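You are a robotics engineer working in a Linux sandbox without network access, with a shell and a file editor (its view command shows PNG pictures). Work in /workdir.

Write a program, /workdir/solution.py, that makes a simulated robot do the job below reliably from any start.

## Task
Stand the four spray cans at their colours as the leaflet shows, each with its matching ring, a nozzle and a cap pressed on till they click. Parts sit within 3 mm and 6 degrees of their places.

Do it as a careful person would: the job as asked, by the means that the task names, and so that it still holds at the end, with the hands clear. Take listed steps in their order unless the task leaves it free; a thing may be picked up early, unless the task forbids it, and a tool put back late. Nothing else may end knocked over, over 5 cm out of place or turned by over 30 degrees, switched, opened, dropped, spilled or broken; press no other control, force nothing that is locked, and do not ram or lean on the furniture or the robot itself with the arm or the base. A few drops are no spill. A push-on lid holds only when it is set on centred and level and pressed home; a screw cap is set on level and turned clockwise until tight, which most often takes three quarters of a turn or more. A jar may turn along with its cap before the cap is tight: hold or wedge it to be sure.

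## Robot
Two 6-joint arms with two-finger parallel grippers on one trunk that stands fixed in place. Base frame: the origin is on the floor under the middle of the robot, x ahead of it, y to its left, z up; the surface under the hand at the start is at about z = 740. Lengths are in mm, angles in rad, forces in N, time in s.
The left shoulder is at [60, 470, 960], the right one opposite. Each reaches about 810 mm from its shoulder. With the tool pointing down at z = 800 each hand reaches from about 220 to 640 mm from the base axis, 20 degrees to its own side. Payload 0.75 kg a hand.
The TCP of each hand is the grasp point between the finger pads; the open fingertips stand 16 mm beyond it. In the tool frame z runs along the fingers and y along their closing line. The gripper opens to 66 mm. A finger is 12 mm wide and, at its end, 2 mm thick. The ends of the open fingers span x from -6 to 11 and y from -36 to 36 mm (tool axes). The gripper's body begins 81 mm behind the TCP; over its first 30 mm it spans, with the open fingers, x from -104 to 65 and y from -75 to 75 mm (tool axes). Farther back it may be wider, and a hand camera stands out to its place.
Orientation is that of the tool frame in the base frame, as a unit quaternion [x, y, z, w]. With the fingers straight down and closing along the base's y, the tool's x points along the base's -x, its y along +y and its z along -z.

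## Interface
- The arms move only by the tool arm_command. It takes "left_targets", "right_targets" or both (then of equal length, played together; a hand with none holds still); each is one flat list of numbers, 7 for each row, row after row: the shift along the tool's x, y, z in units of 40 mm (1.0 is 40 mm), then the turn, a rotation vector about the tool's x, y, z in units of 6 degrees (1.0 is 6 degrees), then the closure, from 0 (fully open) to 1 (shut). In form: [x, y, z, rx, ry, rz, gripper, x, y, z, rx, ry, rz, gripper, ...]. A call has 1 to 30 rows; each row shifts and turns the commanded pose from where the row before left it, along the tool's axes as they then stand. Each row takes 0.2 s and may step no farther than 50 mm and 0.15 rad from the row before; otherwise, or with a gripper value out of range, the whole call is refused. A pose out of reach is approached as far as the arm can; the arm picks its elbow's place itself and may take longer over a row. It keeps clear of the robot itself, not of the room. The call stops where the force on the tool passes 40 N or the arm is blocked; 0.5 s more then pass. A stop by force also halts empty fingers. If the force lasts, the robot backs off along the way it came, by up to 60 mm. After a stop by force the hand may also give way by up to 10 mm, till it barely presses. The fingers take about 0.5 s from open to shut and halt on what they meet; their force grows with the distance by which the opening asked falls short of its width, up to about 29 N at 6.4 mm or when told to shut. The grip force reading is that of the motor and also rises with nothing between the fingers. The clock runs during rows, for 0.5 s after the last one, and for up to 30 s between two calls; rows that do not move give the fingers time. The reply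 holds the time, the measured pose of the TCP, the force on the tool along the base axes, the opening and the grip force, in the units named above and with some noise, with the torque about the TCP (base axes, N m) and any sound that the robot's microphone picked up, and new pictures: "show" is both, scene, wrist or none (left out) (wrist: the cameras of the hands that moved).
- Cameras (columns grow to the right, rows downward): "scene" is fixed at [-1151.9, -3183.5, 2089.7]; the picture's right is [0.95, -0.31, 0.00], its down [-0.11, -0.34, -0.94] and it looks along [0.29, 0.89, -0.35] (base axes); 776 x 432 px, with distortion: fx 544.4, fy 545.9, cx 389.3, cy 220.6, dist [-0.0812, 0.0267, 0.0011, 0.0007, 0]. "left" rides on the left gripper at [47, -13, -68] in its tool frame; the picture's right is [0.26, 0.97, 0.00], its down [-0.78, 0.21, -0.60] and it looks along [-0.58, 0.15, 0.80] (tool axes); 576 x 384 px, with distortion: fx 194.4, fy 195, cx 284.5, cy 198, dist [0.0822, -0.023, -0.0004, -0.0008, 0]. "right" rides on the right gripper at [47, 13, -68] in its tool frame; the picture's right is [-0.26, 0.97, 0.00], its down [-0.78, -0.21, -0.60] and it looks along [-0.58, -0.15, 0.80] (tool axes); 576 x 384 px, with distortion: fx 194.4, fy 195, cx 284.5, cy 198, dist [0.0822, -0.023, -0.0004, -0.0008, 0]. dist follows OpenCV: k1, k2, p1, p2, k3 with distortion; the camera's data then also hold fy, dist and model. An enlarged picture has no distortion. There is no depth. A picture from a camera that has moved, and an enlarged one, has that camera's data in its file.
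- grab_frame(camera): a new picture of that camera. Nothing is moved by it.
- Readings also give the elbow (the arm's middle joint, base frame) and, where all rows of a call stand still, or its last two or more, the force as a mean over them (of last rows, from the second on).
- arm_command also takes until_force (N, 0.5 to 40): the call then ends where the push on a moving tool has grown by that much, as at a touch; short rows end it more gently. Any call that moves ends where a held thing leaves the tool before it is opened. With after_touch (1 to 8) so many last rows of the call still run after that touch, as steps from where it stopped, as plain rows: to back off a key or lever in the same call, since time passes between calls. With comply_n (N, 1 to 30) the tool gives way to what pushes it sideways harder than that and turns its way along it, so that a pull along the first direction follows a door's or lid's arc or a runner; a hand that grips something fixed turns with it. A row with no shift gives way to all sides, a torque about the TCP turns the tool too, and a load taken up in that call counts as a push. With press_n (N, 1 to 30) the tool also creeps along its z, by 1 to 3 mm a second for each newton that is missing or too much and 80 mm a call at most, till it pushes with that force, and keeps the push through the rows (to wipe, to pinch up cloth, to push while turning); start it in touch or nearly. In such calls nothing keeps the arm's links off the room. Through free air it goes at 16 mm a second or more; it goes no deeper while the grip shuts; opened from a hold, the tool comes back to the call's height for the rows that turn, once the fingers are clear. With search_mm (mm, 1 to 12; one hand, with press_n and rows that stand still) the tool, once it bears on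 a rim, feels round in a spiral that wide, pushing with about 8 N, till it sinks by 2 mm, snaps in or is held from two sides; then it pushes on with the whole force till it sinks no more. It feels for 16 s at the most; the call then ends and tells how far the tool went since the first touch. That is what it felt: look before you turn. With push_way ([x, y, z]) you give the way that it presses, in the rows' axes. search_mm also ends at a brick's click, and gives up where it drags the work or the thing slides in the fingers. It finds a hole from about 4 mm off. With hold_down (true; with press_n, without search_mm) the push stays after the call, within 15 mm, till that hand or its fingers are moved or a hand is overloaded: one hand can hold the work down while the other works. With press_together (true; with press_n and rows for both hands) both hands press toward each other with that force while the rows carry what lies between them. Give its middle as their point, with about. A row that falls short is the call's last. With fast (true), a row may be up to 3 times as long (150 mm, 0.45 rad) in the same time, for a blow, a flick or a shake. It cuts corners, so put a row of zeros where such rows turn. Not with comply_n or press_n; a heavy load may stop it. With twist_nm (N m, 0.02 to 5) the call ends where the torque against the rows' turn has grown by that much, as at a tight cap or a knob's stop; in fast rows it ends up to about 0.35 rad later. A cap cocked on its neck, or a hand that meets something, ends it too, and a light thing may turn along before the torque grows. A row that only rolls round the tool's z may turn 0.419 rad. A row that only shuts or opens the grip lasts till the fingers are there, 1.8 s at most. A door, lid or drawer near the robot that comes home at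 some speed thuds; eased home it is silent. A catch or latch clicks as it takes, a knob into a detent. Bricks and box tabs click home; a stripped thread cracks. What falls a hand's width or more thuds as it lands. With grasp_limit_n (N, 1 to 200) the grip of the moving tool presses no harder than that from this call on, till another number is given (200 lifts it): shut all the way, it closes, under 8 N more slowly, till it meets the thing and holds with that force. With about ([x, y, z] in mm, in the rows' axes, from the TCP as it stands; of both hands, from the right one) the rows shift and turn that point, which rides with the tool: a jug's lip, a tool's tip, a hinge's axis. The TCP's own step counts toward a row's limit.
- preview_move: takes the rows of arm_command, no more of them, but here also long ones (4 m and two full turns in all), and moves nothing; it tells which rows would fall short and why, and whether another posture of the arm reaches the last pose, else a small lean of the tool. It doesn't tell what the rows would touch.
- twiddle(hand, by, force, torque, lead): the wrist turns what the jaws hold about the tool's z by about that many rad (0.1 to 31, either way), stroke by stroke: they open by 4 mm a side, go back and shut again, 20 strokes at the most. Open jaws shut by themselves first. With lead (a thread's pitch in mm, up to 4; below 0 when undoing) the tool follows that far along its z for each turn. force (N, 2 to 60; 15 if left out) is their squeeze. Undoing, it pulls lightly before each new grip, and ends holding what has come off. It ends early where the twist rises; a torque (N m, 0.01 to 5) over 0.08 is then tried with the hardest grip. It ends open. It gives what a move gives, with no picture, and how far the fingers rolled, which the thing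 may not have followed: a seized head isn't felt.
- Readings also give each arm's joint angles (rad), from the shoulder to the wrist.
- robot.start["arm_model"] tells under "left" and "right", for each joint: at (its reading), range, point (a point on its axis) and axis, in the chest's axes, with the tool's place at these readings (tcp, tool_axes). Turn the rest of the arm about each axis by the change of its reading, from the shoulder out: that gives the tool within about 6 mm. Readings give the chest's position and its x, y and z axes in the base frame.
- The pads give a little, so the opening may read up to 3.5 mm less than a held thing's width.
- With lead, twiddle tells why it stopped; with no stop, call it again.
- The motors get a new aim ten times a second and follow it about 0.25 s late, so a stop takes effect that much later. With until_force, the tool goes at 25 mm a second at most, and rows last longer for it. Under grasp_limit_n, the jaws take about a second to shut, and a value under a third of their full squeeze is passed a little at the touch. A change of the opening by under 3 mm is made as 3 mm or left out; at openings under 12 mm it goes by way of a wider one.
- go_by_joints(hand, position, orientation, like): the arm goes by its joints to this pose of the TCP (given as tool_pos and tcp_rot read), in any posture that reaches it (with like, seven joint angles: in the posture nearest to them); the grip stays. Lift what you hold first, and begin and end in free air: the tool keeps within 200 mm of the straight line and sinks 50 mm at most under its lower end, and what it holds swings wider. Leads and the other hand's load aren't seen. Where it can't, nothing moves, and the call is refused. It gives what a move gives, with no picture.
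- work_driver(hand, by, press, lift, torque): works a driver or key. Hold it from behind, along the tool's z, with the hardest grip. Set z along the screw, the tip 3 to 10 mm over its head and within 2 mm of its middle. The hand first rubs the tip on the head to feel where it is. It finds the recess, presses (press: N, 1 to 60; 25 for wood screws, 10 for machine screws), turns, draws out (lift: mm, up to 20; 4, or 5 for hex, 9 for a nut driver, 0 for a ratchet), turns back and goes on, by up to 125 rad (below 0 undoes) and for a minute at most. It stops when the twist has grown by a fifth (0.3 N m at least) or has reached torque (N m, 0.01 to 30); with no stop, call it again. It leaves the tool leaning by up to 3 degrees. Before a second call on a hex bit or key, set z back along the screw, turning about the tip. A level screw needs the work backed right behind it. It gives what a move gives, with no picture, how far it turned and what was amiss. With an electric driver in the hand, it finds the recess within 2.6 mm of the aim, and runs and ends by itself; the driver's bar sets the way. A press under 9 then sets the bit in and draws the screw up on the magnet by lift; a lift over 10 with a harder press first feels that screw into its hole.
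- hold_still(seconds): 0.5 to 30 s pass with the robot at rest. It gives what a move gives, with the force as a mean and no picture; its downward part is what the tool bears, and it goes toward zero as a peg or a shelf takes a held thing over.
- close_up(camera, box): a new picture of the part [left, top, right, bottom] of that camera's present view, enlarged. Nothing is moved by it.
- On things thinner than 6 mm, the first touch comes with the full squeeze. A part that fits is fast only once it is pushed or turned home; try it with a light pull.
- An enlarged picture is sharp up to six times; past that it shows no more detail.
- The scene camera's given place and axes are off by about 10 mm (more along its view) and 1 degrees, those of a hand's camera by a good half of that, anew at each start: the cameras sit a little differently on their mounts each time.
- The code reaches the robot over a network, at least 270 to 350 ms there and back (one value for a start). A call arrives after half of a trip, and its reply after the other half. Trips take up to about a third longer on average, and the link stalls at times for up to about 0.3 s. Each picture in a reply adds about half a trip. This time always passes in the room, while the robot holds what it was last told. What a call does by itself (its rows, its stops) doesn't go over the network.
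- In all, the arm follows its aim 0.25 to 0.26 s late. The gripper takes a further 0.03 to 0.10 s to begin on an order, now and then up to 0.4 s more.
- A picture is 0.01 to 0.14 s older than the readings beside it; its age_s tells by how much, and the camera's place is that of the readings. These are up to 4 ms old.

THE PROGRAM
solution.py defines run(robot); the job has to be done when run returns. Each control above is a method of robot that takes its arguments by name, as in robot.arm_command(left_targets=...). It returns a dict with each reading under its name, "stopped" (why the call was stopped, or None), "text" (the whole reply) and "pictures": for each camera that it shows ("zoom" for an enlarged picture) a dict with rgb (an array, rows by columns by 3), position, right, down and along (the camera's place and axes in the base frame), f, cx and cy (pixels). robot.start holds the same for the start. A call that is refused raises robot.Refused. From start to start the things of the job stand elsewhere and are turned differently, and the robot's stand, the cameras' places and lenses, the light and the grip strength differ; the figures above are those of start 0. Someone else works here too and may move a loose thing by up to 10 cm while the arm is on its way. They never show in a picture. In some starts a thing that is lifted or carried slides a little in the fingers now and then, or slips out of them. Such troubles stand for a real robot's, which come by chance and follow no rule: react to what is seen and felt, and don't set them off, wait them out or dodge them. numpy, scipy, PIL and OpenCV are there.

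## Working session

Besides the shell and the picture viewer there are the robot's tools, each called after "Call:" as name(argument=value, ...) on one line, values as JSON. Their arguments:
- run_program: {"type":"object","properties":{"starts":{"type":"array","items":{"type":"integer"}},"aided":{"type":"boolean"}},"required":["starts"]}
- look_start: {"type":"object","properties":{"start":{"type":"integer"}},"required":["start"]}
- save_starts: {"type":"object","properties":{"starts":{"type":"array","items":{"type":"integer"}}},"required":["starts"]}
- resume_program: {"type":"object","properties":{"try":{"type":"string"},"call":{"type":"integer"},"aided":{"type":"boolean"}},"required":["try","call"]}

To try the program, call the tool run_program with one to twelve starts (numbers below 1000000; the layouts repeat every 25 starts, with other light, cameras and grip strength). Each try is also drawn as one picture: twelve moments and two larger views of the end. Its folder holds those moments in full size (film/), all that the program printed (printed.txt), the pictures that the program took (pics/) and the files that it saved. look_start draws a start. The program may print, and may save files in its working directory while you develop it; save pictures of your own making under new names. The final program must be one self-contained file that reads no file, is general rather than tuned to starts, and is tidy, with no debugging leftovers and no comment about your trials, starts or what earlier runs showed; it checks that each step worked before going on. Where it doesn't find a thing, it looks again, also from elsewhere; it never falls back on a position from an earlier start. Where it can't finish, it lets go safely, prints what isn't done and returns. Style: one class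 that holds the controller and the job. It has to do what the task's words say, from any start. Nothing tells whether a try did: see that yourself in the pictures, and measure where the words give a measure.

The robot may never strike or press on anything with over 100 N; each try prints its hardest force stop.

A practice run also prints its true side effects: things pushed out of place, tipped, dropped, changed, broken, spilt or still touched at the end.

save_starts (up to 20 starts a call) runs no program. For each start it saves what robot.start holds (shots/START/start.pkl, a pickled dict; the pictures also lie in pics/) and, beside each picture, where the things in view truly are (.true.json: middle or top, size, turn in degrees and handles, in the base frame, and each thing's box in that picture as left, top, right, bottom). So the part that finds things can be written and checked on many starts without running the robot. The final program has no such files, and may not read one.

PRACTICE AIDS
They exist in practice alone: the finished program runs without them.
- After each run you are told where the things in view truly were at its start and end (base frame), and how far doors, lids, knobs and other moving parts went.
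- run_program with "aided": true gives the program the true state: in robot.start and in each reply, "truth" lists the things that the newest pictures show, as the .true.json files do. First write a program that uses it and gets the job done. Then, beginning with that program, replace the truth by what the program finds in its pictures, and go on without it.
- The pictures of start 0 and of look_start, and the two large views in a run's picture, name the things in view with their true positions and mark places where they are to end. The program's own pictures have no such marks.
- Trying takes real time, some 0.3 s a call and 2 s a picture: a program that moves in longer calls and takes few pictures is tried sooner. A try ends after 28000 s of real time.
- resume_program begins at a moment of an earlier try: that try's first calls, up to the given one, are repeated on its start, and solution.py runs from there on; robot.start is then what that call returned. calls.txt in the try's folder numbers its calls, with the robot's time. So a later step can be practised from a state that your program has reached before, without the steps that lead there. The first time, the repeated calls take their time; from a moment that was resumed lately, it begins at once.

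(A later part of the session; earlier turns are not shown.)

```bash
cd /workdir; cat src/a_head.py src/a_shapes.py src/stations.py src/b_geo.py src/b_pics.py
```

```text
"""Stand four spray cans in their stand and press a ring, a nozzle and a cap on each."""
from contextlib import suppress
from types import SimpleNamespace

import cv2
import numpy as np
from scipy.spatial import ConvexHull
from scipy.spatial.transform import Rotation

HANDS = ("left", "right")
SIDE = {"left": 1, "right": -1}
UP = np.array([0.0, 0.0, 1.0])

# Arm (mm, rad). Joints: waist, shoulder, elbow, forearm roll, wrist pitch, wrist roll.
UPPER_ARM = np.array([59.55, 0.0, 300.0])
FOREARM, WRIST_TO_TCP = 300.0, 199.7
FRICTION = np.radians([0.2, 1.05, 0.5, 0.2, 0.33, 0.3])
CREEP_TIME = np.array([1.0, 30.0, 5.0, 1.5, 1.5, 1.0])
SAG = np.array([0.0, 0.32, 0.18, 1.5, 0.7, 0.0]) * 1e-2
CALIBRATION_SPREAD = np.r_[np.radians([1, 0.6, 0.8, 2, 2, 2]), 6, 6, 8, np.radians([0.6] * 3)]

JOINT_LOW, JOINT_HIGH = np.array([-2.0, -1.6, 0.1, -2.5, -1.6, -2.65]), np.array([2.0, 1.12, 2.9, 2.5, 2.05, 2.65])
ROBOT_FRONT, ROBOT_TOP = 188.0, 835.0
PARKING = np.array([290.0, 480.0, 1040.0])

# One finger in the tool frame, y counted from its inner face: a roomy outline, and the faces of a close one.
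FINGER = np.array([[0, 0, 16.5], [11, 0, 16.5], [0, 2.5, 16.5], [11, 2.5, 16.5], [25, -1, -48],
                   [25, 26, -45], [-27, -1, -52], [-27, 24, -52], [24, 27, -64], [-27, -1, -75]], float)
FINGER_FACES = ConvexHull([[0, 0, 15.5], [10, 0, 15.5], [0, 2, 15.5], [10, 2, 15.5], [22, 3, -45], [22, 25, -45],
                           [-17, 3, -45], [-17, 24, -45], [24, 27, -64], [-24, 3, -75]]).equations

# Turned shapes, from their underside up: solid bands (inner radius, outer radius, bottom, top)
# and the circles (radius, height) that show as edges.
BANDS = {
    "can": [(0, 25.8, 0, 106.3), (0, 20, 106.3, 111), (0, 16.2, 116.2, 124.2), (0, 15, 111, 125), (0, 2, 125, 131)],
    "ring": [(22.4, 25.9, 0, 8), (16.6, 23.4, 5.5, 9.6), (16.6, 20.9, 9.6, 11.2)],
    "nozzle": [(0, 7.5, 0, 13.8), (0, 6.5, 13.8, 14.9)],
    "cap": [(16.5, 18.6, 0, 28.4), (0, 17.1, 27.5, 30)],
    "socket": [(26.6, 31, 0, 20.6), (28.4, 30.5, 20.6, 22.4)],
}
CIRCLES = {
    "can": [(25.8, 0), (25.8, 24.6), (25.8, 67.6), (25.8, 101.8), (25.8, 106.3), (21.8, 106.3), (16, 116.2),
            (16.2, 124.2), (14.9, 125.1), (2, 130.6)],
    "ring": [(22.4, 0), (25.9, 0), (25.9, 8), (20.9, 11.2), (16.6, 11.2), (16.6, 5.5)],
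    "nozzle": [(2.8, 0), (7.5, 0), (7.5, 13.8), (6.5, 14.9)],
    "cap": [(16.5, 0), (18.6, 0), (18.6, 28.4), (17.1, 30)],
    "socket": [(26.6, 20.6), (31, 22)],
}
RADIUS = {kind: bands[0][1] for kind, bands in BANDS.items()}
HEIGHT = {kind: bands[-1][3] for kind, bands in BANDS.items()}
SMALL_PARTS = ("ring", "nozzle", "cap")
COLOURS = ("red", "yellow", "green", "blue")
WOOD = np.array([205.0, 180.0, 135.0])
TABLE_TOP, BOARD_THICKNESS, PLATE_TOP = 740.0, 8.0, 18.0
LEAFLET_GAP, LEAFLET_LEAN, LEAFLET_ROOM = 20.0, np.radians(26), np.array([120.0, 560.0, 305.0])
SOCKET_PITCH, TAG_TO_SOCKET, CAN_BAND_HEIGHT = 80.0, 44.0, 46.0

# The map of the table seen from above: its cell size and the x and y of its cells.
CELL = 2.0
MAP = np.dstack(np.meshgrid(np.arange(190, 790, CELL), np.arange(-660, 700, CELL), indexing="ij"))

# How well a part has to match the viewing stations' pictures, and how it may have come to rest other than upright:
# its tilt, how far that may be off (rad) and how much higher than the ground it may be (mm).
CONVINCING = {"can": 0.27, "ring": 0.32, "nozzle": 0.34, "cap": 0.34}
LYING, PROPPED, PERCHED = (np.pi / 2, 0.0, 0), (1.45, 0.4, 18), (0.2, 0.25, 18)
TIPPED = {"can": (LYING, PROPPED, PERCHED), "ring": (), "nozzle": (LYING,), "cap": (LYING,)}

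# How each kind of part is handled, in the leaflet's order (mm, N):
#   holds        points of the pads (tool frame) that may go on the part's axis, each with its height over the
#                part's underside; the first is the usual one
#   rise, slack  how far over a grasp the hand looks at the part, and how much it may miss the grasp's height
#   seat         how high the part's underside ends above that of the socket or can that takes it
#   overlap, aim how far above the seat the two first meet, and how well they have to be in line there
#   click        how far above the seat the part rests before it is pressed, and forces, the pushes then tried
HANDLING = {
    "can": SimpleNamespace(holds=[((4, 0, 0), 80), ((5, 0, 8), 80), ((5, 0, 8), 60), ((5, 0, 8), 42), ((5, 0, 8), 97)],
                           rise=78, slack=3.0, seat=0.0, overlap=22.5, aim=1.2),
    "ring": SimpleNamespace(holds=[((7, 0, 12.5), 7.7), ((7, 0, 12.5), 3.2)], rise=26, slack=1.0, seat=105.8, overlap=19.5, aim=1.2,
                            click=2.5, forces=(12, 20, 27, 32, 37, 42)),
    "nozzle": SimpleNamespace(holds=[((7, 0, 12.5), 9), ((7, 0, 13), 11.5), ((7, 0, 13), 6)], rise=26, slack=1.3, seat=125.5,
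                              overlap=5.5, aim=0.7, click=4.0, forces=(8, 12, 16, 20, 25, 30)),
    "cap": SimpleNamespace(holds=[((5, 0, 7), 20), ((6, 0, 11), 24), ((6, 0, 11), 10)], rise=36, slack=2.5, seat=117.0, overlap=23.5,
                           aim=1.2, click=3.0, forces=(12, 18, 24, 30, 36, 42)),
}
CAN_MASS = 0.2
OUTLET, OUTLET_HALF_WIDTH = np.array([7.9, 0.0, 10.3]), 19

# The fingers' lean from a part's axis and their heading round it (degrees); flat leans serve lying parts only.
LEANS, FLAT_LEANS = (5, 15, 25, 32, 38, 44, 50, 56, 62, 70), (80, 90, 105, 120, 132, 140)
HEADINGS = np.arange(0, 360, 10)
TURNED = (HEADINGS[:, None] + HEADINGS) % 360 // 10
# A held nozzle's outlet has to face the hand's own camera, or else away from it, to be shown to the other hand.
OFF_CAMERA = np.abs(HEADINGS - 180)
OUTLET_COST = np.select([OFF_CAMERA <= 60, OFF_CAMERA >= 140], [(np.maximum(OFF_CAMERA - 30, 0) / 20) ** 2,
                                                                 4 + (OFF_CAMERA - 180) ** 2 / 400], np.inf)
SHOWING_PLACE, SHOWING_DISTANCE = np.array([330.0, 0.0, 900.0]), 170.0
# A part is carried low and slowly (mm a row), by way of a place to one side if need be, to just before the stand.
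CARRY_PACE, PORCHES = 14.0, (95, 125, 155)
DETOURS = sorted(np.mgrid[-160:161:40, -160:161:40].reshape(2, -1).T, key=np.linalg.norm)
# A part that does not go in is tried this much farther from the camera, which tells distance least well, and aside.
AIM_OFFSETS = ((0.3, 0), (1.9, 0), (-1.3, 0), (0.3, 1.5), (0.3, -1.5), (3.5, 0), (-2.9, 0), (0.3, 0))

# Viewing stations of the left hand (mirrored for the right): x, y, z, heading, lean, roll.
STATIONS = [(330, 500, 1010, 0, -12, 15), (470, 520, 990, -10, -20, 0), (400, 420, 1010, -20, 5, 45),
            (500, 330, 1000, -20, -15, -10), (300, 330, 970, -70, 25, -75), (400, 250, 1000, -30, 0, -30),
            (500, 200, 990, 0, 35, 20), (430, 130, 980, -35, -5, 5), (470, 50, 960, -65, 45, -20),
            (330, 60, 980, -20, 5, -20), (290, 110, 980, -20, -25, 0), (270, 160, 1020, 25, 25, 45),
            (260, 170, 970, -90, -12, 0), (240, 330, 990, -40, 10, 30), (280, 400, 1000, 60, -10, 0)]
SURVEY_SHIFTS = ((0, 0, 0), (85, -30, 10), (-30, 110, 20))


def rot_y(angle):
    c, s = np.cos(angle), np.sin(angle)
    return np.array([[c, 0, s], [0, 1, 0], [-s, 0, c]])


def rot_z(angle):
    c, s = np.cos(angle), np.sin(angle)
    return np.array([[c, -s, 0], [s, c, 0], [0, 0, 1]])


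def turn(vector):
    return Rotation.from_rotvec(vector).as_matrix()


def turn_between(a, b):
    """Rotation vector, in the base frame, that takes orientation a to b."""
    return Rotation.from_matrix(b @ a.T).as_rotvec()


def unit(v):
    return v / np.maximum(np.linalg.norm(v, axis=-1, keepdims=True), 1e-9)


def tool_axes(heading, lean, roll=0.0):
    """Tool orientation with the fingers leaning from straight down toward a heading (degrees)."""
    return rot_z(np.radians(heading)) @ rot_y(np.radians(180 - lean)) @ rot_z(np.radians(roll))
def edge_field(rgb):
    """Edges as vectors at twice their angle, about 1 long whatever the contrast."""
    soft = cv2.GaussianBlur(np.sqrt(rgb.astype(np.float32)), (0, 0), 0.8)
    gx, gy = cv2.Sobel(soft, -1, 1, 0), cv2.Sobel(soft, -1, 0, 1)
    add = np.ones((1, 3), np.float32)
    along, across = cv2.transform(gx * gx - gy * gy, add), cv2.transform(2 * gx * gy, add)
    strength = np.sqrt(cv2.magnitude(along, across)) + 1e-3
    level = 2 * strength * (cv2.GaussianBlur(strength, (0, 0), 3) + max(np.median(strength[::4, ::4]), 0.3))
    return np.dstack([along / level, across / level])


def sample(image, pixels):
    flat = np.asarray(pixels, np.float32).reshape(-1, pixels.shape[-2], 2)
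    return cv2.remap(image, flat, None, cv2.INTER_LINEAR).reshape(pixels.shape[:-1] + image.shape[2:])


def hidden_by(thing, points, eye):
    """Which points the thing hides from the eye."""
    start = (points - thing.base) @ thing.axes
    way = (eye - thing.base) @ thing.axes - start
    nearest = -(start[:, :2] * way[:, :2]).sum(1) / ((way[:, :2] ** 2).sum(1) + 1e-9)
    hidden = np.zeros(len(points), bool)
    for inner, outer, bottom, top in BANDS[thing.kind]:
        ends = (np.array([[bottom + 0.2], [top - 0.2]]) - start[:, 2]) / (way[:, 2] + 1e-9)
        first, last = np.clip(np.sort(ends, axis=0), 0, 1)
        radii = [np.linalg.norm(start[:, :2] + t[:, None] * way[:, :2], axis=1)
                 for t in (np.clip(nearest, first, last), first, last)]
        hidden |= (last > first) & (radii[0] < outer - 0.3) & (np.maximum(radii[1], radii[2]) > inner + 0.3)
    return hidden


def outline(thing, eye, step=2.0):
    """Points on the edges that the thing shows to the eye, and the directions of these edges."""
    points, tangents = [], []
    for radius, height in CIRCLES[thing.kind]:
        angle = np.linspace(0, 2 * np.pi, int(np.clip(2 * np.pi * radius / step, 10, 64)), endpoint=False)
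        points.append(np.c_[radius * np.cos(angle), radius * np.sin(angle), np.full(len(angle), height)])
        tangents.append(np.c_[-np.sin(angle), np.cos(angle), 0 * angle])
    x, y, _ = (eye - thing.base) @ thing.axes
    for _, radius, bottom, top in BANDS[thing.kind]:
        if 5 < top - bottom and radius < np.hypot(x, y) and any(abs(radius - r) < 0.01 for r, _ in CIRCLES[thing.kind]):
            height = np.linspace(bottom, top, int(np.clip((top - bottom) / step * 1.5, 4, 30)) + 2)[1:-1]
            for side in (1, -1):
                angle = np.arctan2(y, x) + side * np.arccos(radius / np.hypot(x, y))
                points.append(radius * np.array([np.cos(angle), np.sin(angle), 0]) + np.outer(height, UP))
                tangents.append(np.tile(UP, (len(height), 1)))
    points, tangents = thing.base + np.vstack(points) @ thing.axes.T, np.vstack(tangents) @ thing.axes.T
    shown = ~hidden_by(thing, points, eye)
    return points[shown], tangents[shown]


def make_thing(kind, base, axes=np.eye(3), colour=None):
    return SimpleNamespace(kind=kind, base=np.array(base, float), axes=axes, colour=colour, done=False)


def middle(thing):
    return thing.base + thing.axes[:, 2] * HEIGHT[thing.kind] / 2


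def upended(thing):
    """The same thing in the same place, turned end over end."""
    return make_thing(thing.kind, 2 * middle(thing) - thing.base, thing.axes * [1, -1, -1])


def freedoms(shifts=(), turns=()):
    """The ways a thing may lie off its expected pose, as rows of a shift (mm) and a turn (rad)."""
    return np.array([np.r_[s, 0, 0, 0] for s in shifts] + [np.r_[0, 0, 0, t] for t in turns], float)


def ramp(value, low, high):
    return np.clip((value - low) / (high - low), 0, 1)


def tints(rgb, wood):
    """How much each pixel has of each colour that matters, from 0 to 1, judged against the board's wood."""
    r, g, b = np.moveaxis(rgb * (WOOD / wood), -1, 0)
    top = np.maximum(np.maximum(r, g), b)
    scale = np.maximum(top, 70)
    least = np.minimum(np.minimum(r, g), b)
    around = cv2.medianBlur(np.minimum(least, 255).astype(np.uint8), 25)
    return {"red": ramp((r - np.maximum(g, b)) / scale, 0.25, 0.42),
            "yellow": ramp((np.minimum(r, g) - b) / scale, 0.36, 0.48),
            "green": ramp((g - np.maximum(r, b)) / scale, 0.1, 0.25),
            "blue": ramp((b - np.maximum(r, g)) / scale, 0.14, 0.26),
            "white": ramp(least / np.maximum(around, 90), 1.1, 1.3) * ramp(least / scale, 0.72, 0.84),
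            "dark": ramp(top, 95, 70),
            "wood": ramp((r - b) / scale, 0.12, 0.2)}


def spots(mask, zone, patch, surround, count):
    """The places in a zone of the map where the mask best fills one range of radii and leaves another empty."""
    radius = np.hypot(*np.mgrid[-30:31, -30:31]) * CELL
    inside, outside = ((low <= radius) & (radius <= high) for low, high in (patch, surround))
    match = cv2.filter2D(mask.astype(np.float32), -1, inside / inside.sum() - outside / outside.sum())
    found = []
    while len(found) < count and match.max() > 0.2:
        peak = np.unravel_index(match.argmax(), match.shape)
        found += [MAP[peak]] * bool(zone[peak])
        match[np.linalg.norm(MAP - MAP[peak], axis=2) < 1.5 * patch[1] + 5] = 0
    return found


def blobs(mask):
    """The map points of each connected patch of the mask, largest first."""
    _, labels, stats, _ = cv2.connectedComponentsWithStats((mask > 0.5).astype(np.uint8))
    order = np.argsort(-stats[1:, cv2.CC_STAT_AREA])[:12] + 1
    return [MAP[labels == label] for label in order]


def make_slab(centre, axes, size):
    return SimpleNamespace(centre=np.array(centre, float), axes=axes, half=np.array(size) / 2)


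def slab_distance(slab, points):
    beyond = np.abs((points - slab.centre) @ slab.axes) - slab.half
    return np.linalg.norm(np.maximum(beyond, 0), axis=-1) + np.minimum(beyond.max(-1), 0)


def thing_distance(thing, points):
    local = (points - thing.base) @ thing.axes
    radius, height = np.hypot(local[..., 0], local[..., 1]), local[..., 2]
    return np.min([np.hypot(np.maximum(radius - outer, 0), np.maximum(np.abs(height - top / 2) - top / 2, 0))
                   for _, outer, _, top in BANDS[thing.kind][::2]], axis=0)


def hull_points(kind):
    """Points round a part, in its own frame."""
    angle = np.linspace(0, 2 * np.pi, 12, endpoint=False)
    return np.vstack([np.c_[outer * np.cos(angle), outer * np.sin(angle), np.full(12, z)]
                      for _, outer, bottom, top in BANDS[kind] for z in (bottom, top)])
```

```bash
cd /workdir; cat src/c_arm.py src/d_fit.py
```

```text
class SprayCanJob:
    """Two-arm controller and the assembly job."""

    def __init__(self, robot):
        self.robot = robot
        self.state = dict(robot.start)
        chest = np.array(self.state["chest position"]).round()
        self.shoulder = {h: chest + self.state["arm_model"][h]["point"][1] for h in HANDS}
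        self.errors = {h: np.zeros(12) for h in HANDS}
        self.mount = {}
        self.aim = {h: self.read_pose(h) for h in HANDS}
        self.closure = {h: 0.0 for h in HANDS}
        self.held = {h: None for h in HANDS}
        self.hand_shapes = {(h, kind): self.hand_points(h, self.opening(kind)) for h in HANDS for kind in HANDLING}
        self.clicks, self.given_up, self.parked, self.failed_grasps = 0, 0, set(), []
        self.things, self.sockets, self.slabs = [], {}, {}
        self.table = TABLE_TOP
        self.wood = self.to_tags = self.last_moved = None

    def note(self, *words, **more):
        pass

    # ------------------------------------------------------------------ kinematics

    def links(self, hand, q):
        """Elbow, wrist, TCP and tool axes at the joint angles q."""
        axes = rot_z(q[0]) @ rot_y(q[1])
        elbow = self.shoulder[hand] + axes @ UPPER_ARM
        axes = axes @ rot_y(q[2])
        wrist = elbow + axes[:, 2] * FOREARM
        axes = axes @ rot_z(q[3]) @ rot_y(q[4]) @ rot_z(q[5])
        return elbow, wrist, wrist + axes[:, 2] * WRIST_TO_TCP, axes

    def forward(self, hand, q):
        return self.links(hand, q)[2:]

    def inverse(self, hand, position, axes, near=None):
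        """Elbow-up joint angles for a pose, with the forearm rolled most like near, or else the wrist most at ease."""
        w = position - axes[:, 2] * WRIST_TO_TCP - self.shoulder[hand]
        upper, crank = np.linalg.norm(UPPER_ARM), np.arctan2(UPPER_ARM[0], UPPER_ARM[2])
        bend = np.arccos(np.clip((w @ w - upper ** 2 - FOREARM ** 2) / (2 * upper * FOREARM), -1, 1))
        waist = np.arctan2(w[1], w[0])
        pitch = np.arctan2(np.hypot(w[0], w[1]), w[2])
        pitch -= np.arctan2(FOREARM * np.sin(bend), upper + FOREARM * np.cos(bend))
        m = (rot_z(waist) @ rot_y(pitch + bend)).T @ axes
        postures = [np.array([waist, pitch - crank, bend + crank, np.arctan2(s * m[1, 2], s * m[0, 2]),
                              s * np.arccos(np.clip(m[2, 2], -1, 1)), np.arctan2(s * m[2, 1], -s * m[2, 0])])
                    for s in (1, -1)]
        return min(postures, key=self.strain if near is None else lambda q: -np.cos(q[3] - near[3]))

    @staticmethod
    def strain(q):
        """How twisted the wrist is; very large beyond the joints' ranges."""
        return 0.3 * abs(q[3]) + 0.15 * q[5] ** 2 + 0.7 * (q[4] < 0) + 1e3 * ((q < JOINT_LOW) | (q > JOINT_HIGH)).sum()

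    def reach(self, hand, position, axes):
        return np.linalg.norm(position - axes[:, 2] * WRIST_TO_TCP - self.shoulder[hand])

    def sag(self, hand, q, load):
        """How far each joint gives under the weight of the arm and a load (kg)."""
        elbow, wrist, tcp, axes = self.links(hand, q)
        shoulder, fore = self.shoulder[hand], unit(wrist - elbow)
        across = rot_z(q[0])[:, 1]
        masses = [(0.79, shoulder + 0.65 * (elbow - shoulder)), (0.73, elbow + 0.63 * (wrist - elbow)),
                  (0.7, wrist + axes @ [-12, 0, 85]), (load, tcp)]
        hinges = [(shoulder, across, 0), (elbow, across, 1), (wrist, fore, 2),
                  (wrist, unit(np.cross(fore, axes[:, 2])), 2)]
        torque = [sum(m * 0.00981 * np.cross(UP, c - p) @ axis for m, c in masses[first:])
                  for p, axis, first in hinges]
        return SAG * np.r_[0, torque, 0]

    def read_pose(self, hand):
        return (np.array(self.state[hand + "_tool_pos"], float),
                Rotation.from_quat(self.state[hand + "_tcp_rot"]).as_matrix())

    def read_joints(self, hand):
        s = -SIDE[hand]
        return np.delete(self.state[hand + "_joint angles"], 2) * [s, 1, 1, s, 1, s]

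    def corrected(self, hand, q, position, axes, offsets):
        """The true pose of the tool where the motors read the joint angles q and the given pose."""
        (read_at, read_axes), (true_at, true_axes) = self.forward(hand, q), self.forward(hand, q + offsets)
        return position + true_at - read_at, true_axes @ read_axes.T @ axes

    def pose(self, hand):
        return self.corrected(hand, self.read_joints(hand), *self.read_pose(hand), self.errors[hand][:6])

    def joints(self, hand):
        return self.inverse(hand, *self.pose(hand), near=self.read_joints(hand))

    def width(self, hand):
        return self.state[hand + "_width"]

    def holding(self, hand):
        return bool(self.held[hand]) and abs(self.width(hand) + 1.5 - 2 * RADIUS[self.held[hand].kind]) < 4

    # ------------------------------------------------------------------ motion

    def call(self, name, **arguments):
        reply = getattr(self.robot, name)(**arguments)
        self.state.update(reply)
        self.clicks += any(word in line for line in reply["text"].splitlines() if line.startswith("heard")
                           for word in ("snap", "click"))
        return reply

    def motor_pose(self, hand, q, push=0.0):
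        """The pose to command so that the arm rests at the true joint angles q, pushing down with so many newtons."""
        load = CAN_MASS if self.held[hand] and self.held[hand].kind == "can" else 0.0
        return self.forward(hand, q - self.errors[hand][:6] - self.sag(hand, q, load - push / 9.81))

    def send(self, hand, poses):
        """Command a series of motor poses, one row or more for each; False if it stops, falls short or loses its load."""
        rows = []
        for position, axes in poses:
            here, facing = self.aim[hand]
            shift, spin = position - here, facing.T @ turn_between(facing, axes)
            count = int(max(np.linalg.norm(shift) / 48, np.linalg.norm(spin) / 0.145)) + 1
            for i in range(count):
                step = (facing @ turn(spin * i / count)).T @ shift / count
                rows.append(np.r_[step / 40, spin / count / np.radians(6), self.closure[hand]])
            self.aim[hand] = position, axes
        loaded = self.holding(hand)
        most = 8 if loaded else 30
        for first in range(0, len(rows), most):
            reply = self.call("arm_command", **{hand + "_targets": np.ravel(rows[first:first + most]).tolist()})
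            if reply["stopped"] or "out of reach" in reply["text"] or loaded and not self.holding(hand):
                return self.halted(hand)
        return True

    def go_by_joints(self, hand, q):
        position, axes = self.motor_pose(hand, q)
        s = -SIDE[hand]
        reply = self.call("go_by_joints", hand=hand, position=position.tolist(),
                          orientation=Rotation.from_matrix(axes).as_quat().tolist(),
                          like=np.insert(q * [s, 1, 1, s, 1, s], 2, 0.0).tolist())
        self.aim[hand] = position, axes
        return not reply["stopped"]

    def halted(self, hand):
        """A stop changes the commanded pose: set it anew to where the arm rests. Always False."""
        self.aim[hand] = self.motor_pose(hand, self.joints(hand))
        with suppress(self.robot.Refused):
            self.go_by_joints(hand, self.joints(hand))
        return False

    def swing(self, hand, q):
        """Go to the true joint angles q with all joints turning evenly; False if it was stopped."""
        start = self.joints(hand)
        steps = np.abs(q - start).max() / 0.08
        if self.held[hand]:
            steps = max(steps, np.linalg.norm(self.forward(hand, q)[0] - self.forward(hand, start)[0]) / CARRY_PACE)
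        elif start[4] * q[4] > 0:
            with suppress(self.robot.Refused):
                return self.go_by_joints(hand, q) or self.halted(hand)
        return self.follow(hand, np.linspace(start, q, int(steps) + 2)[1:])

    def follow(self, hand, path):
        """Run through true joint angles, a row for each, leading each joint by its friction."""
        aims, last = [], self.joints(hand)
        for q in path:
            speed = (q - last) / (0.2 * (1 + 3 * (len(path) == 1)))
            aims.append(q + np.clip(speed * (CREEP_TIME - 0.2), -FRICTION, FRICTION))
            last = q
        aims += [aims[-1]] * 3 + [last]
        return self.send(hand, [self.motor_pose(hand, q) for q in aims])

    def line(self, hand, position, axes, pace=10.0):
        """Go to a pose along a straight line."""
        here, facing = self.pose(hand)
        spin = turn_between(facing, axes)
        count = int(max(np.linalg.norm(position - here), 200 * np.linalg.norm(spin)) / pace) + 1
        path = [self.joints(hand)]
        for t in np.arange(1, count + 1) / count:
            path.append(self.inverse(hand, here + t * (position - here), turn(t * spin) @ facing, path[-1]))
        return self.follow(hand, path[1:])

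    def settle(self, hand, position, axes, across=1.0, up=1.5, tries=8):
        """Go to a pose and correct till the readings are that near to it; False if it stays well off."""
        trim = np.zeros(3)
        for _ in range(tries):
            if not self.line(hand, position + trim, axes):
                return False
            miss = position - self.pose(hand)[0]
            if np.hypot(*miss[:2]) < across and abs(miss[2]) < up:
                break
            trim = np.clip(trim + 0.3 * miss, -4, 4)
        return np.linalg.norm(miss) < across + up + 2

    def grip(self, hand, closure, rows=4):
        self.closure[hand] = closure
        return self.send(hand, [self.aim[hand]] * rows)

    # ------------------------------------------------------------------ pictures

    def make_view(self, hand, picture):
        """An undistorted picture together with the joint readings at which it was taken."""
        axes = Rotation.from_matrix(np.c_[picture["right"], picture["down"], picture["along"]]).as_matrix()
        if hand not in self.mount:
            position, tool = self.read_pose(hand)
            self.mount[hand] = tool.T @ (picture["position"] - position), tool.T @ axes
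        tool = axes @ self.mount[hand][1].T
        read = self.read_joints(hand), picture["position"] - tool @ self.mount[hand][0], tool
        rgb, f, centre = np.asarray(picture["rgb"]), picture["f"], (picture["cx"], picture["cy"])
        seen = np.ones(rgb.shape[:2], np.uint8)
        if "dist" in picture:
            lens = np.array([[f, 0, centre[0]], [0, picture["fy"], centre[1]], [0, 0, 1]])
            ideal = np.array([[f, 0, centre[0]], [0, f, centre[1]], [0, 0, 1]])
            maps = cv2.initUndistortRectifyMap(lens, np.array(picture["dist"], float), None, ideal,
                                               rgb.shape[1::-1], cv2.CV_32FC1)
            rgb, seen = cv2.remap(rgb, *maps, cv2.INTER_CUBIC), cv2.remap(seen, *maps, cv2.INTER_NEAREST)
        view = SimpleNamespace(hand=hand, read=read, rgb=rgb, f=f, centre=np.array(centre),
                               inside=cv2.erode(seen, np.ones((7, 7), np.uint8), borderValue=0),
                               width=self.width(hand) + 3 * bool(self.held[hand]))
        self.place_view(view)
        return view

    def camera_pose(self, view, errors):
        position, tool = self.corrected(view.hand, *view.read, errors[:6])
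        offset, axes = self.mount[view.hand]
        return position + tool @ (offset + errors[6:9]), tool @ turn(errors[9:]) @ axes

    def place_view(self, view):
        """Work out the view's true pose and which of its pixels the fingers leave free."""
        errors = self.errors[view.hand]
        view.origin, view.axes = self.camera_pose(view, errors)
        view.tcp, view.tool = self.corrected(view.hand, *view.read, errors[:6])
        view.free = view.inside.copy()
        for side in (1, -1):
            finger = (FINGER + [0, view.width / 2, 0]) * [1, side, 1]
            outline = self.project(view, view.tcp + finger @ view.tool.T)
            cv2.fillConvexPoly(view.free, cv2.convexHull(outline.astype(np.int32)), 0)
        view.free = cv2.erode(view.free, np.ones((5, 5), np.uint8))

    @staticmethod
    def project(view, points):
        local = (points - view.origin) @ view.axes
        return view.centre + view.f * local[..., :2] / np.maximum(local[..., 2:], 2.0)

    def look(self, hand):
        return self.make_view(hand, self.call("grab_frame", camera=hand)["pictures"][hand])

    def look_closely(self, hand, points):
        """An enlarged picture that just holds the given points."""
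        lens = self.robot.start["pictures"][hand]
        size = np.array(lens["rgb"].shape[1::-1])
        here = SimpleNamespace(hand=hand, read=(self.read_joints(hand), *self.read_pose(hand)))
        origin, axes = self.camera_pose(here, self.errors[hand])
        local = (np.asarray(points) - origin) @ axes
        ray = local[:, :2] / np.maximum(local[:, 2:], 2.0)
        spread = np.minimum((ray ** 2).sum(1, keepdims=True), 2.5)
        pixels = ray * (1 + lens["dist"][0] * spread + lens["dist"][1] * spread ** 2) * lens["f"]
        pixels = np.clip(pixels + [lens["cx"], lens["cy"]], 0, size)
        half = size / 2 * np.clip((np.ptp(pixels, axis=0) / size).max(), 1 / 6, 1.0)
        middle = np.clip((pixels.min(0) + pixels.max(0)) / 2, half, size - half)
        box = np.r_[middle - half, middle + half].round().astype(int).tolist()
        return self.make_view(hand, self.call("close_up", camera=hand, box=box)["pictures"]["zoom"])

    # ------------------------------------------------------------------ calibration

    @staticmethod
    def match_views(views):
        """Pairs of rays that show the same feature, with the numbers of their two views."""
        sift = cv2.SIFT_create(1500, contrastThreshold=0.02, enable_precise_upscale=True)
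        found = []
        for view in views:
            keys, looks = sift.detectAndCompute(cv2.cvtColor(view.rgb, cv2.COLOR_RGB2GRAY), view.free)
            rays = (np.array([key.pt for key in keys]) - view.centre) / view.f
            found.append((np.c_[rays, np.ones(len(rays))], np.sqrt(looks / looks.sum(1, keepdims=True))))
        pairs = []
        for i, (rays_i, looks_i) in enumerate(found):
            for j, (rays_j, looks_j) in enumerate(found[:i]):
                alike = looks_i @ looks_j.T
                rows, best = np.arange(len(alike)), alike.argmax(1)
                top = alike[rows, best]
                good = (alike.max(0)[best] <= top) & (np.linalg.norm(rays_i - rays_j[best], axis=1) > 0.02)
                alike[rows, best] = 0
                good &= 1 - top < 0.5 * (1 - alike.max(1))
                pairs.append(np.c_[np.tile([i, j], (good.sum(), 1)), rays_i[good], rays_j[best[good]]])
        pairs = np.vstack(pairs)
        return pairs[:, 0].astype(int), pairs[:, 1].astype(int), pairs[:, 2:5], pairs[:, 5:]

    def calibrate(self, views):
        """Fit joint offsets and camera mounts so that matching rays meet."""
        first, second, rays_a, rays_b = self.match_views(views)

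        def misses(x):
            errors = dict(zip(HANDS, x.reshape(2, 12) * CALIBRATION_SPREAD))
            origin, axes = map(np.array, zip(*[self.camera_pose(v, errors[v.hand]) for v in views]))
            a = np.einsum("nij,nj->ni", axes[first], rays_a)
            b = np.einsum("nij,nj->ni", axes[second], rays_b)
            base = origin[first] - origin[second]
            plane_a, plane_b = np.cross(base, a), np.cross(base, b)
            slope = np.c_[np.einsum("nji,nj->ni", axes[second], plane_a)[:, :2],
                          np.einsum("nji,nj->ni", axes[first], plane_b)[:, :2]]
            return views[0].f * (plane_a * b).sum(1) / np.linalg.norm(slope, axis=1)

        x = np.zeros(24)
        for scale in (24, 16, 8, 4, 2, 1, 0.5, 0.5, 0.5, 0.4, 0.4, 0.4):
            miss = misses(x)
            slopes = np.array([(misses(x + 1e-3 * step) - miss) * 1e3 for step in np.eye(24)])
            weight = 1 / (1 + (miss / scale) ** 2) ** 2 / max(scale, 0.8) ** 2
            x -= np.linalg.solve(slopes * weight @ slopes.T + np.eye(24), slopes @ (weight * miss) + x)
        self.errors = dict(zip(HANDS, x.reshape(2, 12) * CALIBRATION_SPREAD))
        for view in views:
            self.place_view(view)

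    # ------------------------------------------------------------------ fitting shapes to pictures

    @staticmethod
    def behind_fingers(view, points):
        hidden = np.zeros(len(points), bool)
        for side in (1, -1):
            local = ((np.vstack([view.origin, points]) - view.tcp) @ view.tool) * [1, side, 1] - [0, view.width / 2, 0]
            outside = local @ FINGER_FACES[:, :3].T + FINGER_FACES[:, 3] - 0.3
            slope = outside[1:] - outside[0]
            crossing = -outside[0] / np.where(slope == 0, 1e-9, slope)
            hidden |= np.where(slope < 0, crossing, 0).max(1) < np.where(slope < 0, 1, crossing).min(1)
        return hidden

    def visible_edges(self, things, view, others):
        """Edge points of the things that the view can show, with their doubled angles in the picture."""
        points, tangents = map(np.vstack, zip(*[outline(thing, view.origin) for thing in things]))
        pixels = self.project(view, points)
        shown = (sample(view.inside, pixels) > 0) & ((points - view.origin) @ view.axes[:, 2] > 20)
        shown &= ~self.behind_fingers(view, points)
        for other in others:
            if shown.any():
                shown[shown] = ~hidden_by(other, points[shown], view.origin)
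        dx, dy = unit(self.project(view, points + 0.1 * tangents) - pixels)[shown].T
        return points[shown], np.c_[dy * dy - dx * dx, -2 * dx * dy].astype(np.float32)

    def fit(self, things, views, ways, others=(), tries=2500, pivot=None, coarse=False):
        """Move the things as one body, within the given ways, till their edges match the views best.

        Returns how well they then match: near 0 by chance, 0.3 and more where the things are there."""
        random = np.random.default_rng(0)
        pivot = np.mean([middle(thing) for thing in things], axis=0) if pivot is None else pivot
        poses = [(thing.base - pivot, thing.axes) for thing in things]
        for view in views:
            if not hasattr(view, "edges"):
                view.edges = edge_field(view.rgb) * view.inside[..., None]
        guesses = random.uniform(-1, 1, (tries, len(ways)))
        guesses[0] = 0
        shift, spin, match = np.zeros(3), np.eye(3), np.zeros(1)
        for blur in (3.0, 1.8, 1.0, 0.6, 0.3, 0.15, 0.0)[0 if coarse else 2:]:
            layers = []
            for view in views:
                points, angles = self.visible_edges(things, view, others)
                if len(points) >= 8:
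                    size = blur * view.f / np.linalg.norm(pivot - view.origin)
                    field = cv2.GaussianBlur(view.edges, (0, 0), size) if size > 0.4 else view.edges
                    layers.append((view, (points - pivot - shift) @ spin, angles, field))
            if not layers:
                return 0.0
            for _ in range(3):
                moves = guesses @ ways
                spins, match = turn(moves[:, 3:]), 0
                for view, points, angles, field in layers:
                    local = points.astype(np.float32) @ (spins.transpose(0, 2, 1) @ view.axes).astype(np.float32)
                    local += ((pivot + moves[:, :3] - view.origin) @ view.axes)[:, None]
                    pixels = local[..., :2] * (view.f / np.maximum(local[..., 2:], 2)) + view.centre.astype(np.float32)
                    match = match + sample(field, pixels).reshape(len(moves), -1) @ angles.ravel()
                match = match / sum(len(layer[1]) for layer in layers)
                order = np.argsort(-match + 0.03 * match.max() * (guesses ** 2).sum(1))
                shift, spin, match = moves[order[0], :3], spins[order[0]], match[order]
                best = guesses[order[:24]]
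                a, b, c = best[random.integers(0, len(best), (3, 160))]
                jitter = random.normal(size=a.shape) * random.uniform(size=(len(a), 1)) * (0.02 + 0.15 * min(blur, 1))
                guesses = np.vstack([best, np.clip(a + (b - c) * random.uniform(size=(len(a), 1)) + jitter, -1.3, 1.3)])
            for thing, (offset, axes) in zip(things, poses):
                thing.base, thing.axes = pivot + shift + spin @ offset, spin @ axes
        return float(match[0])
```

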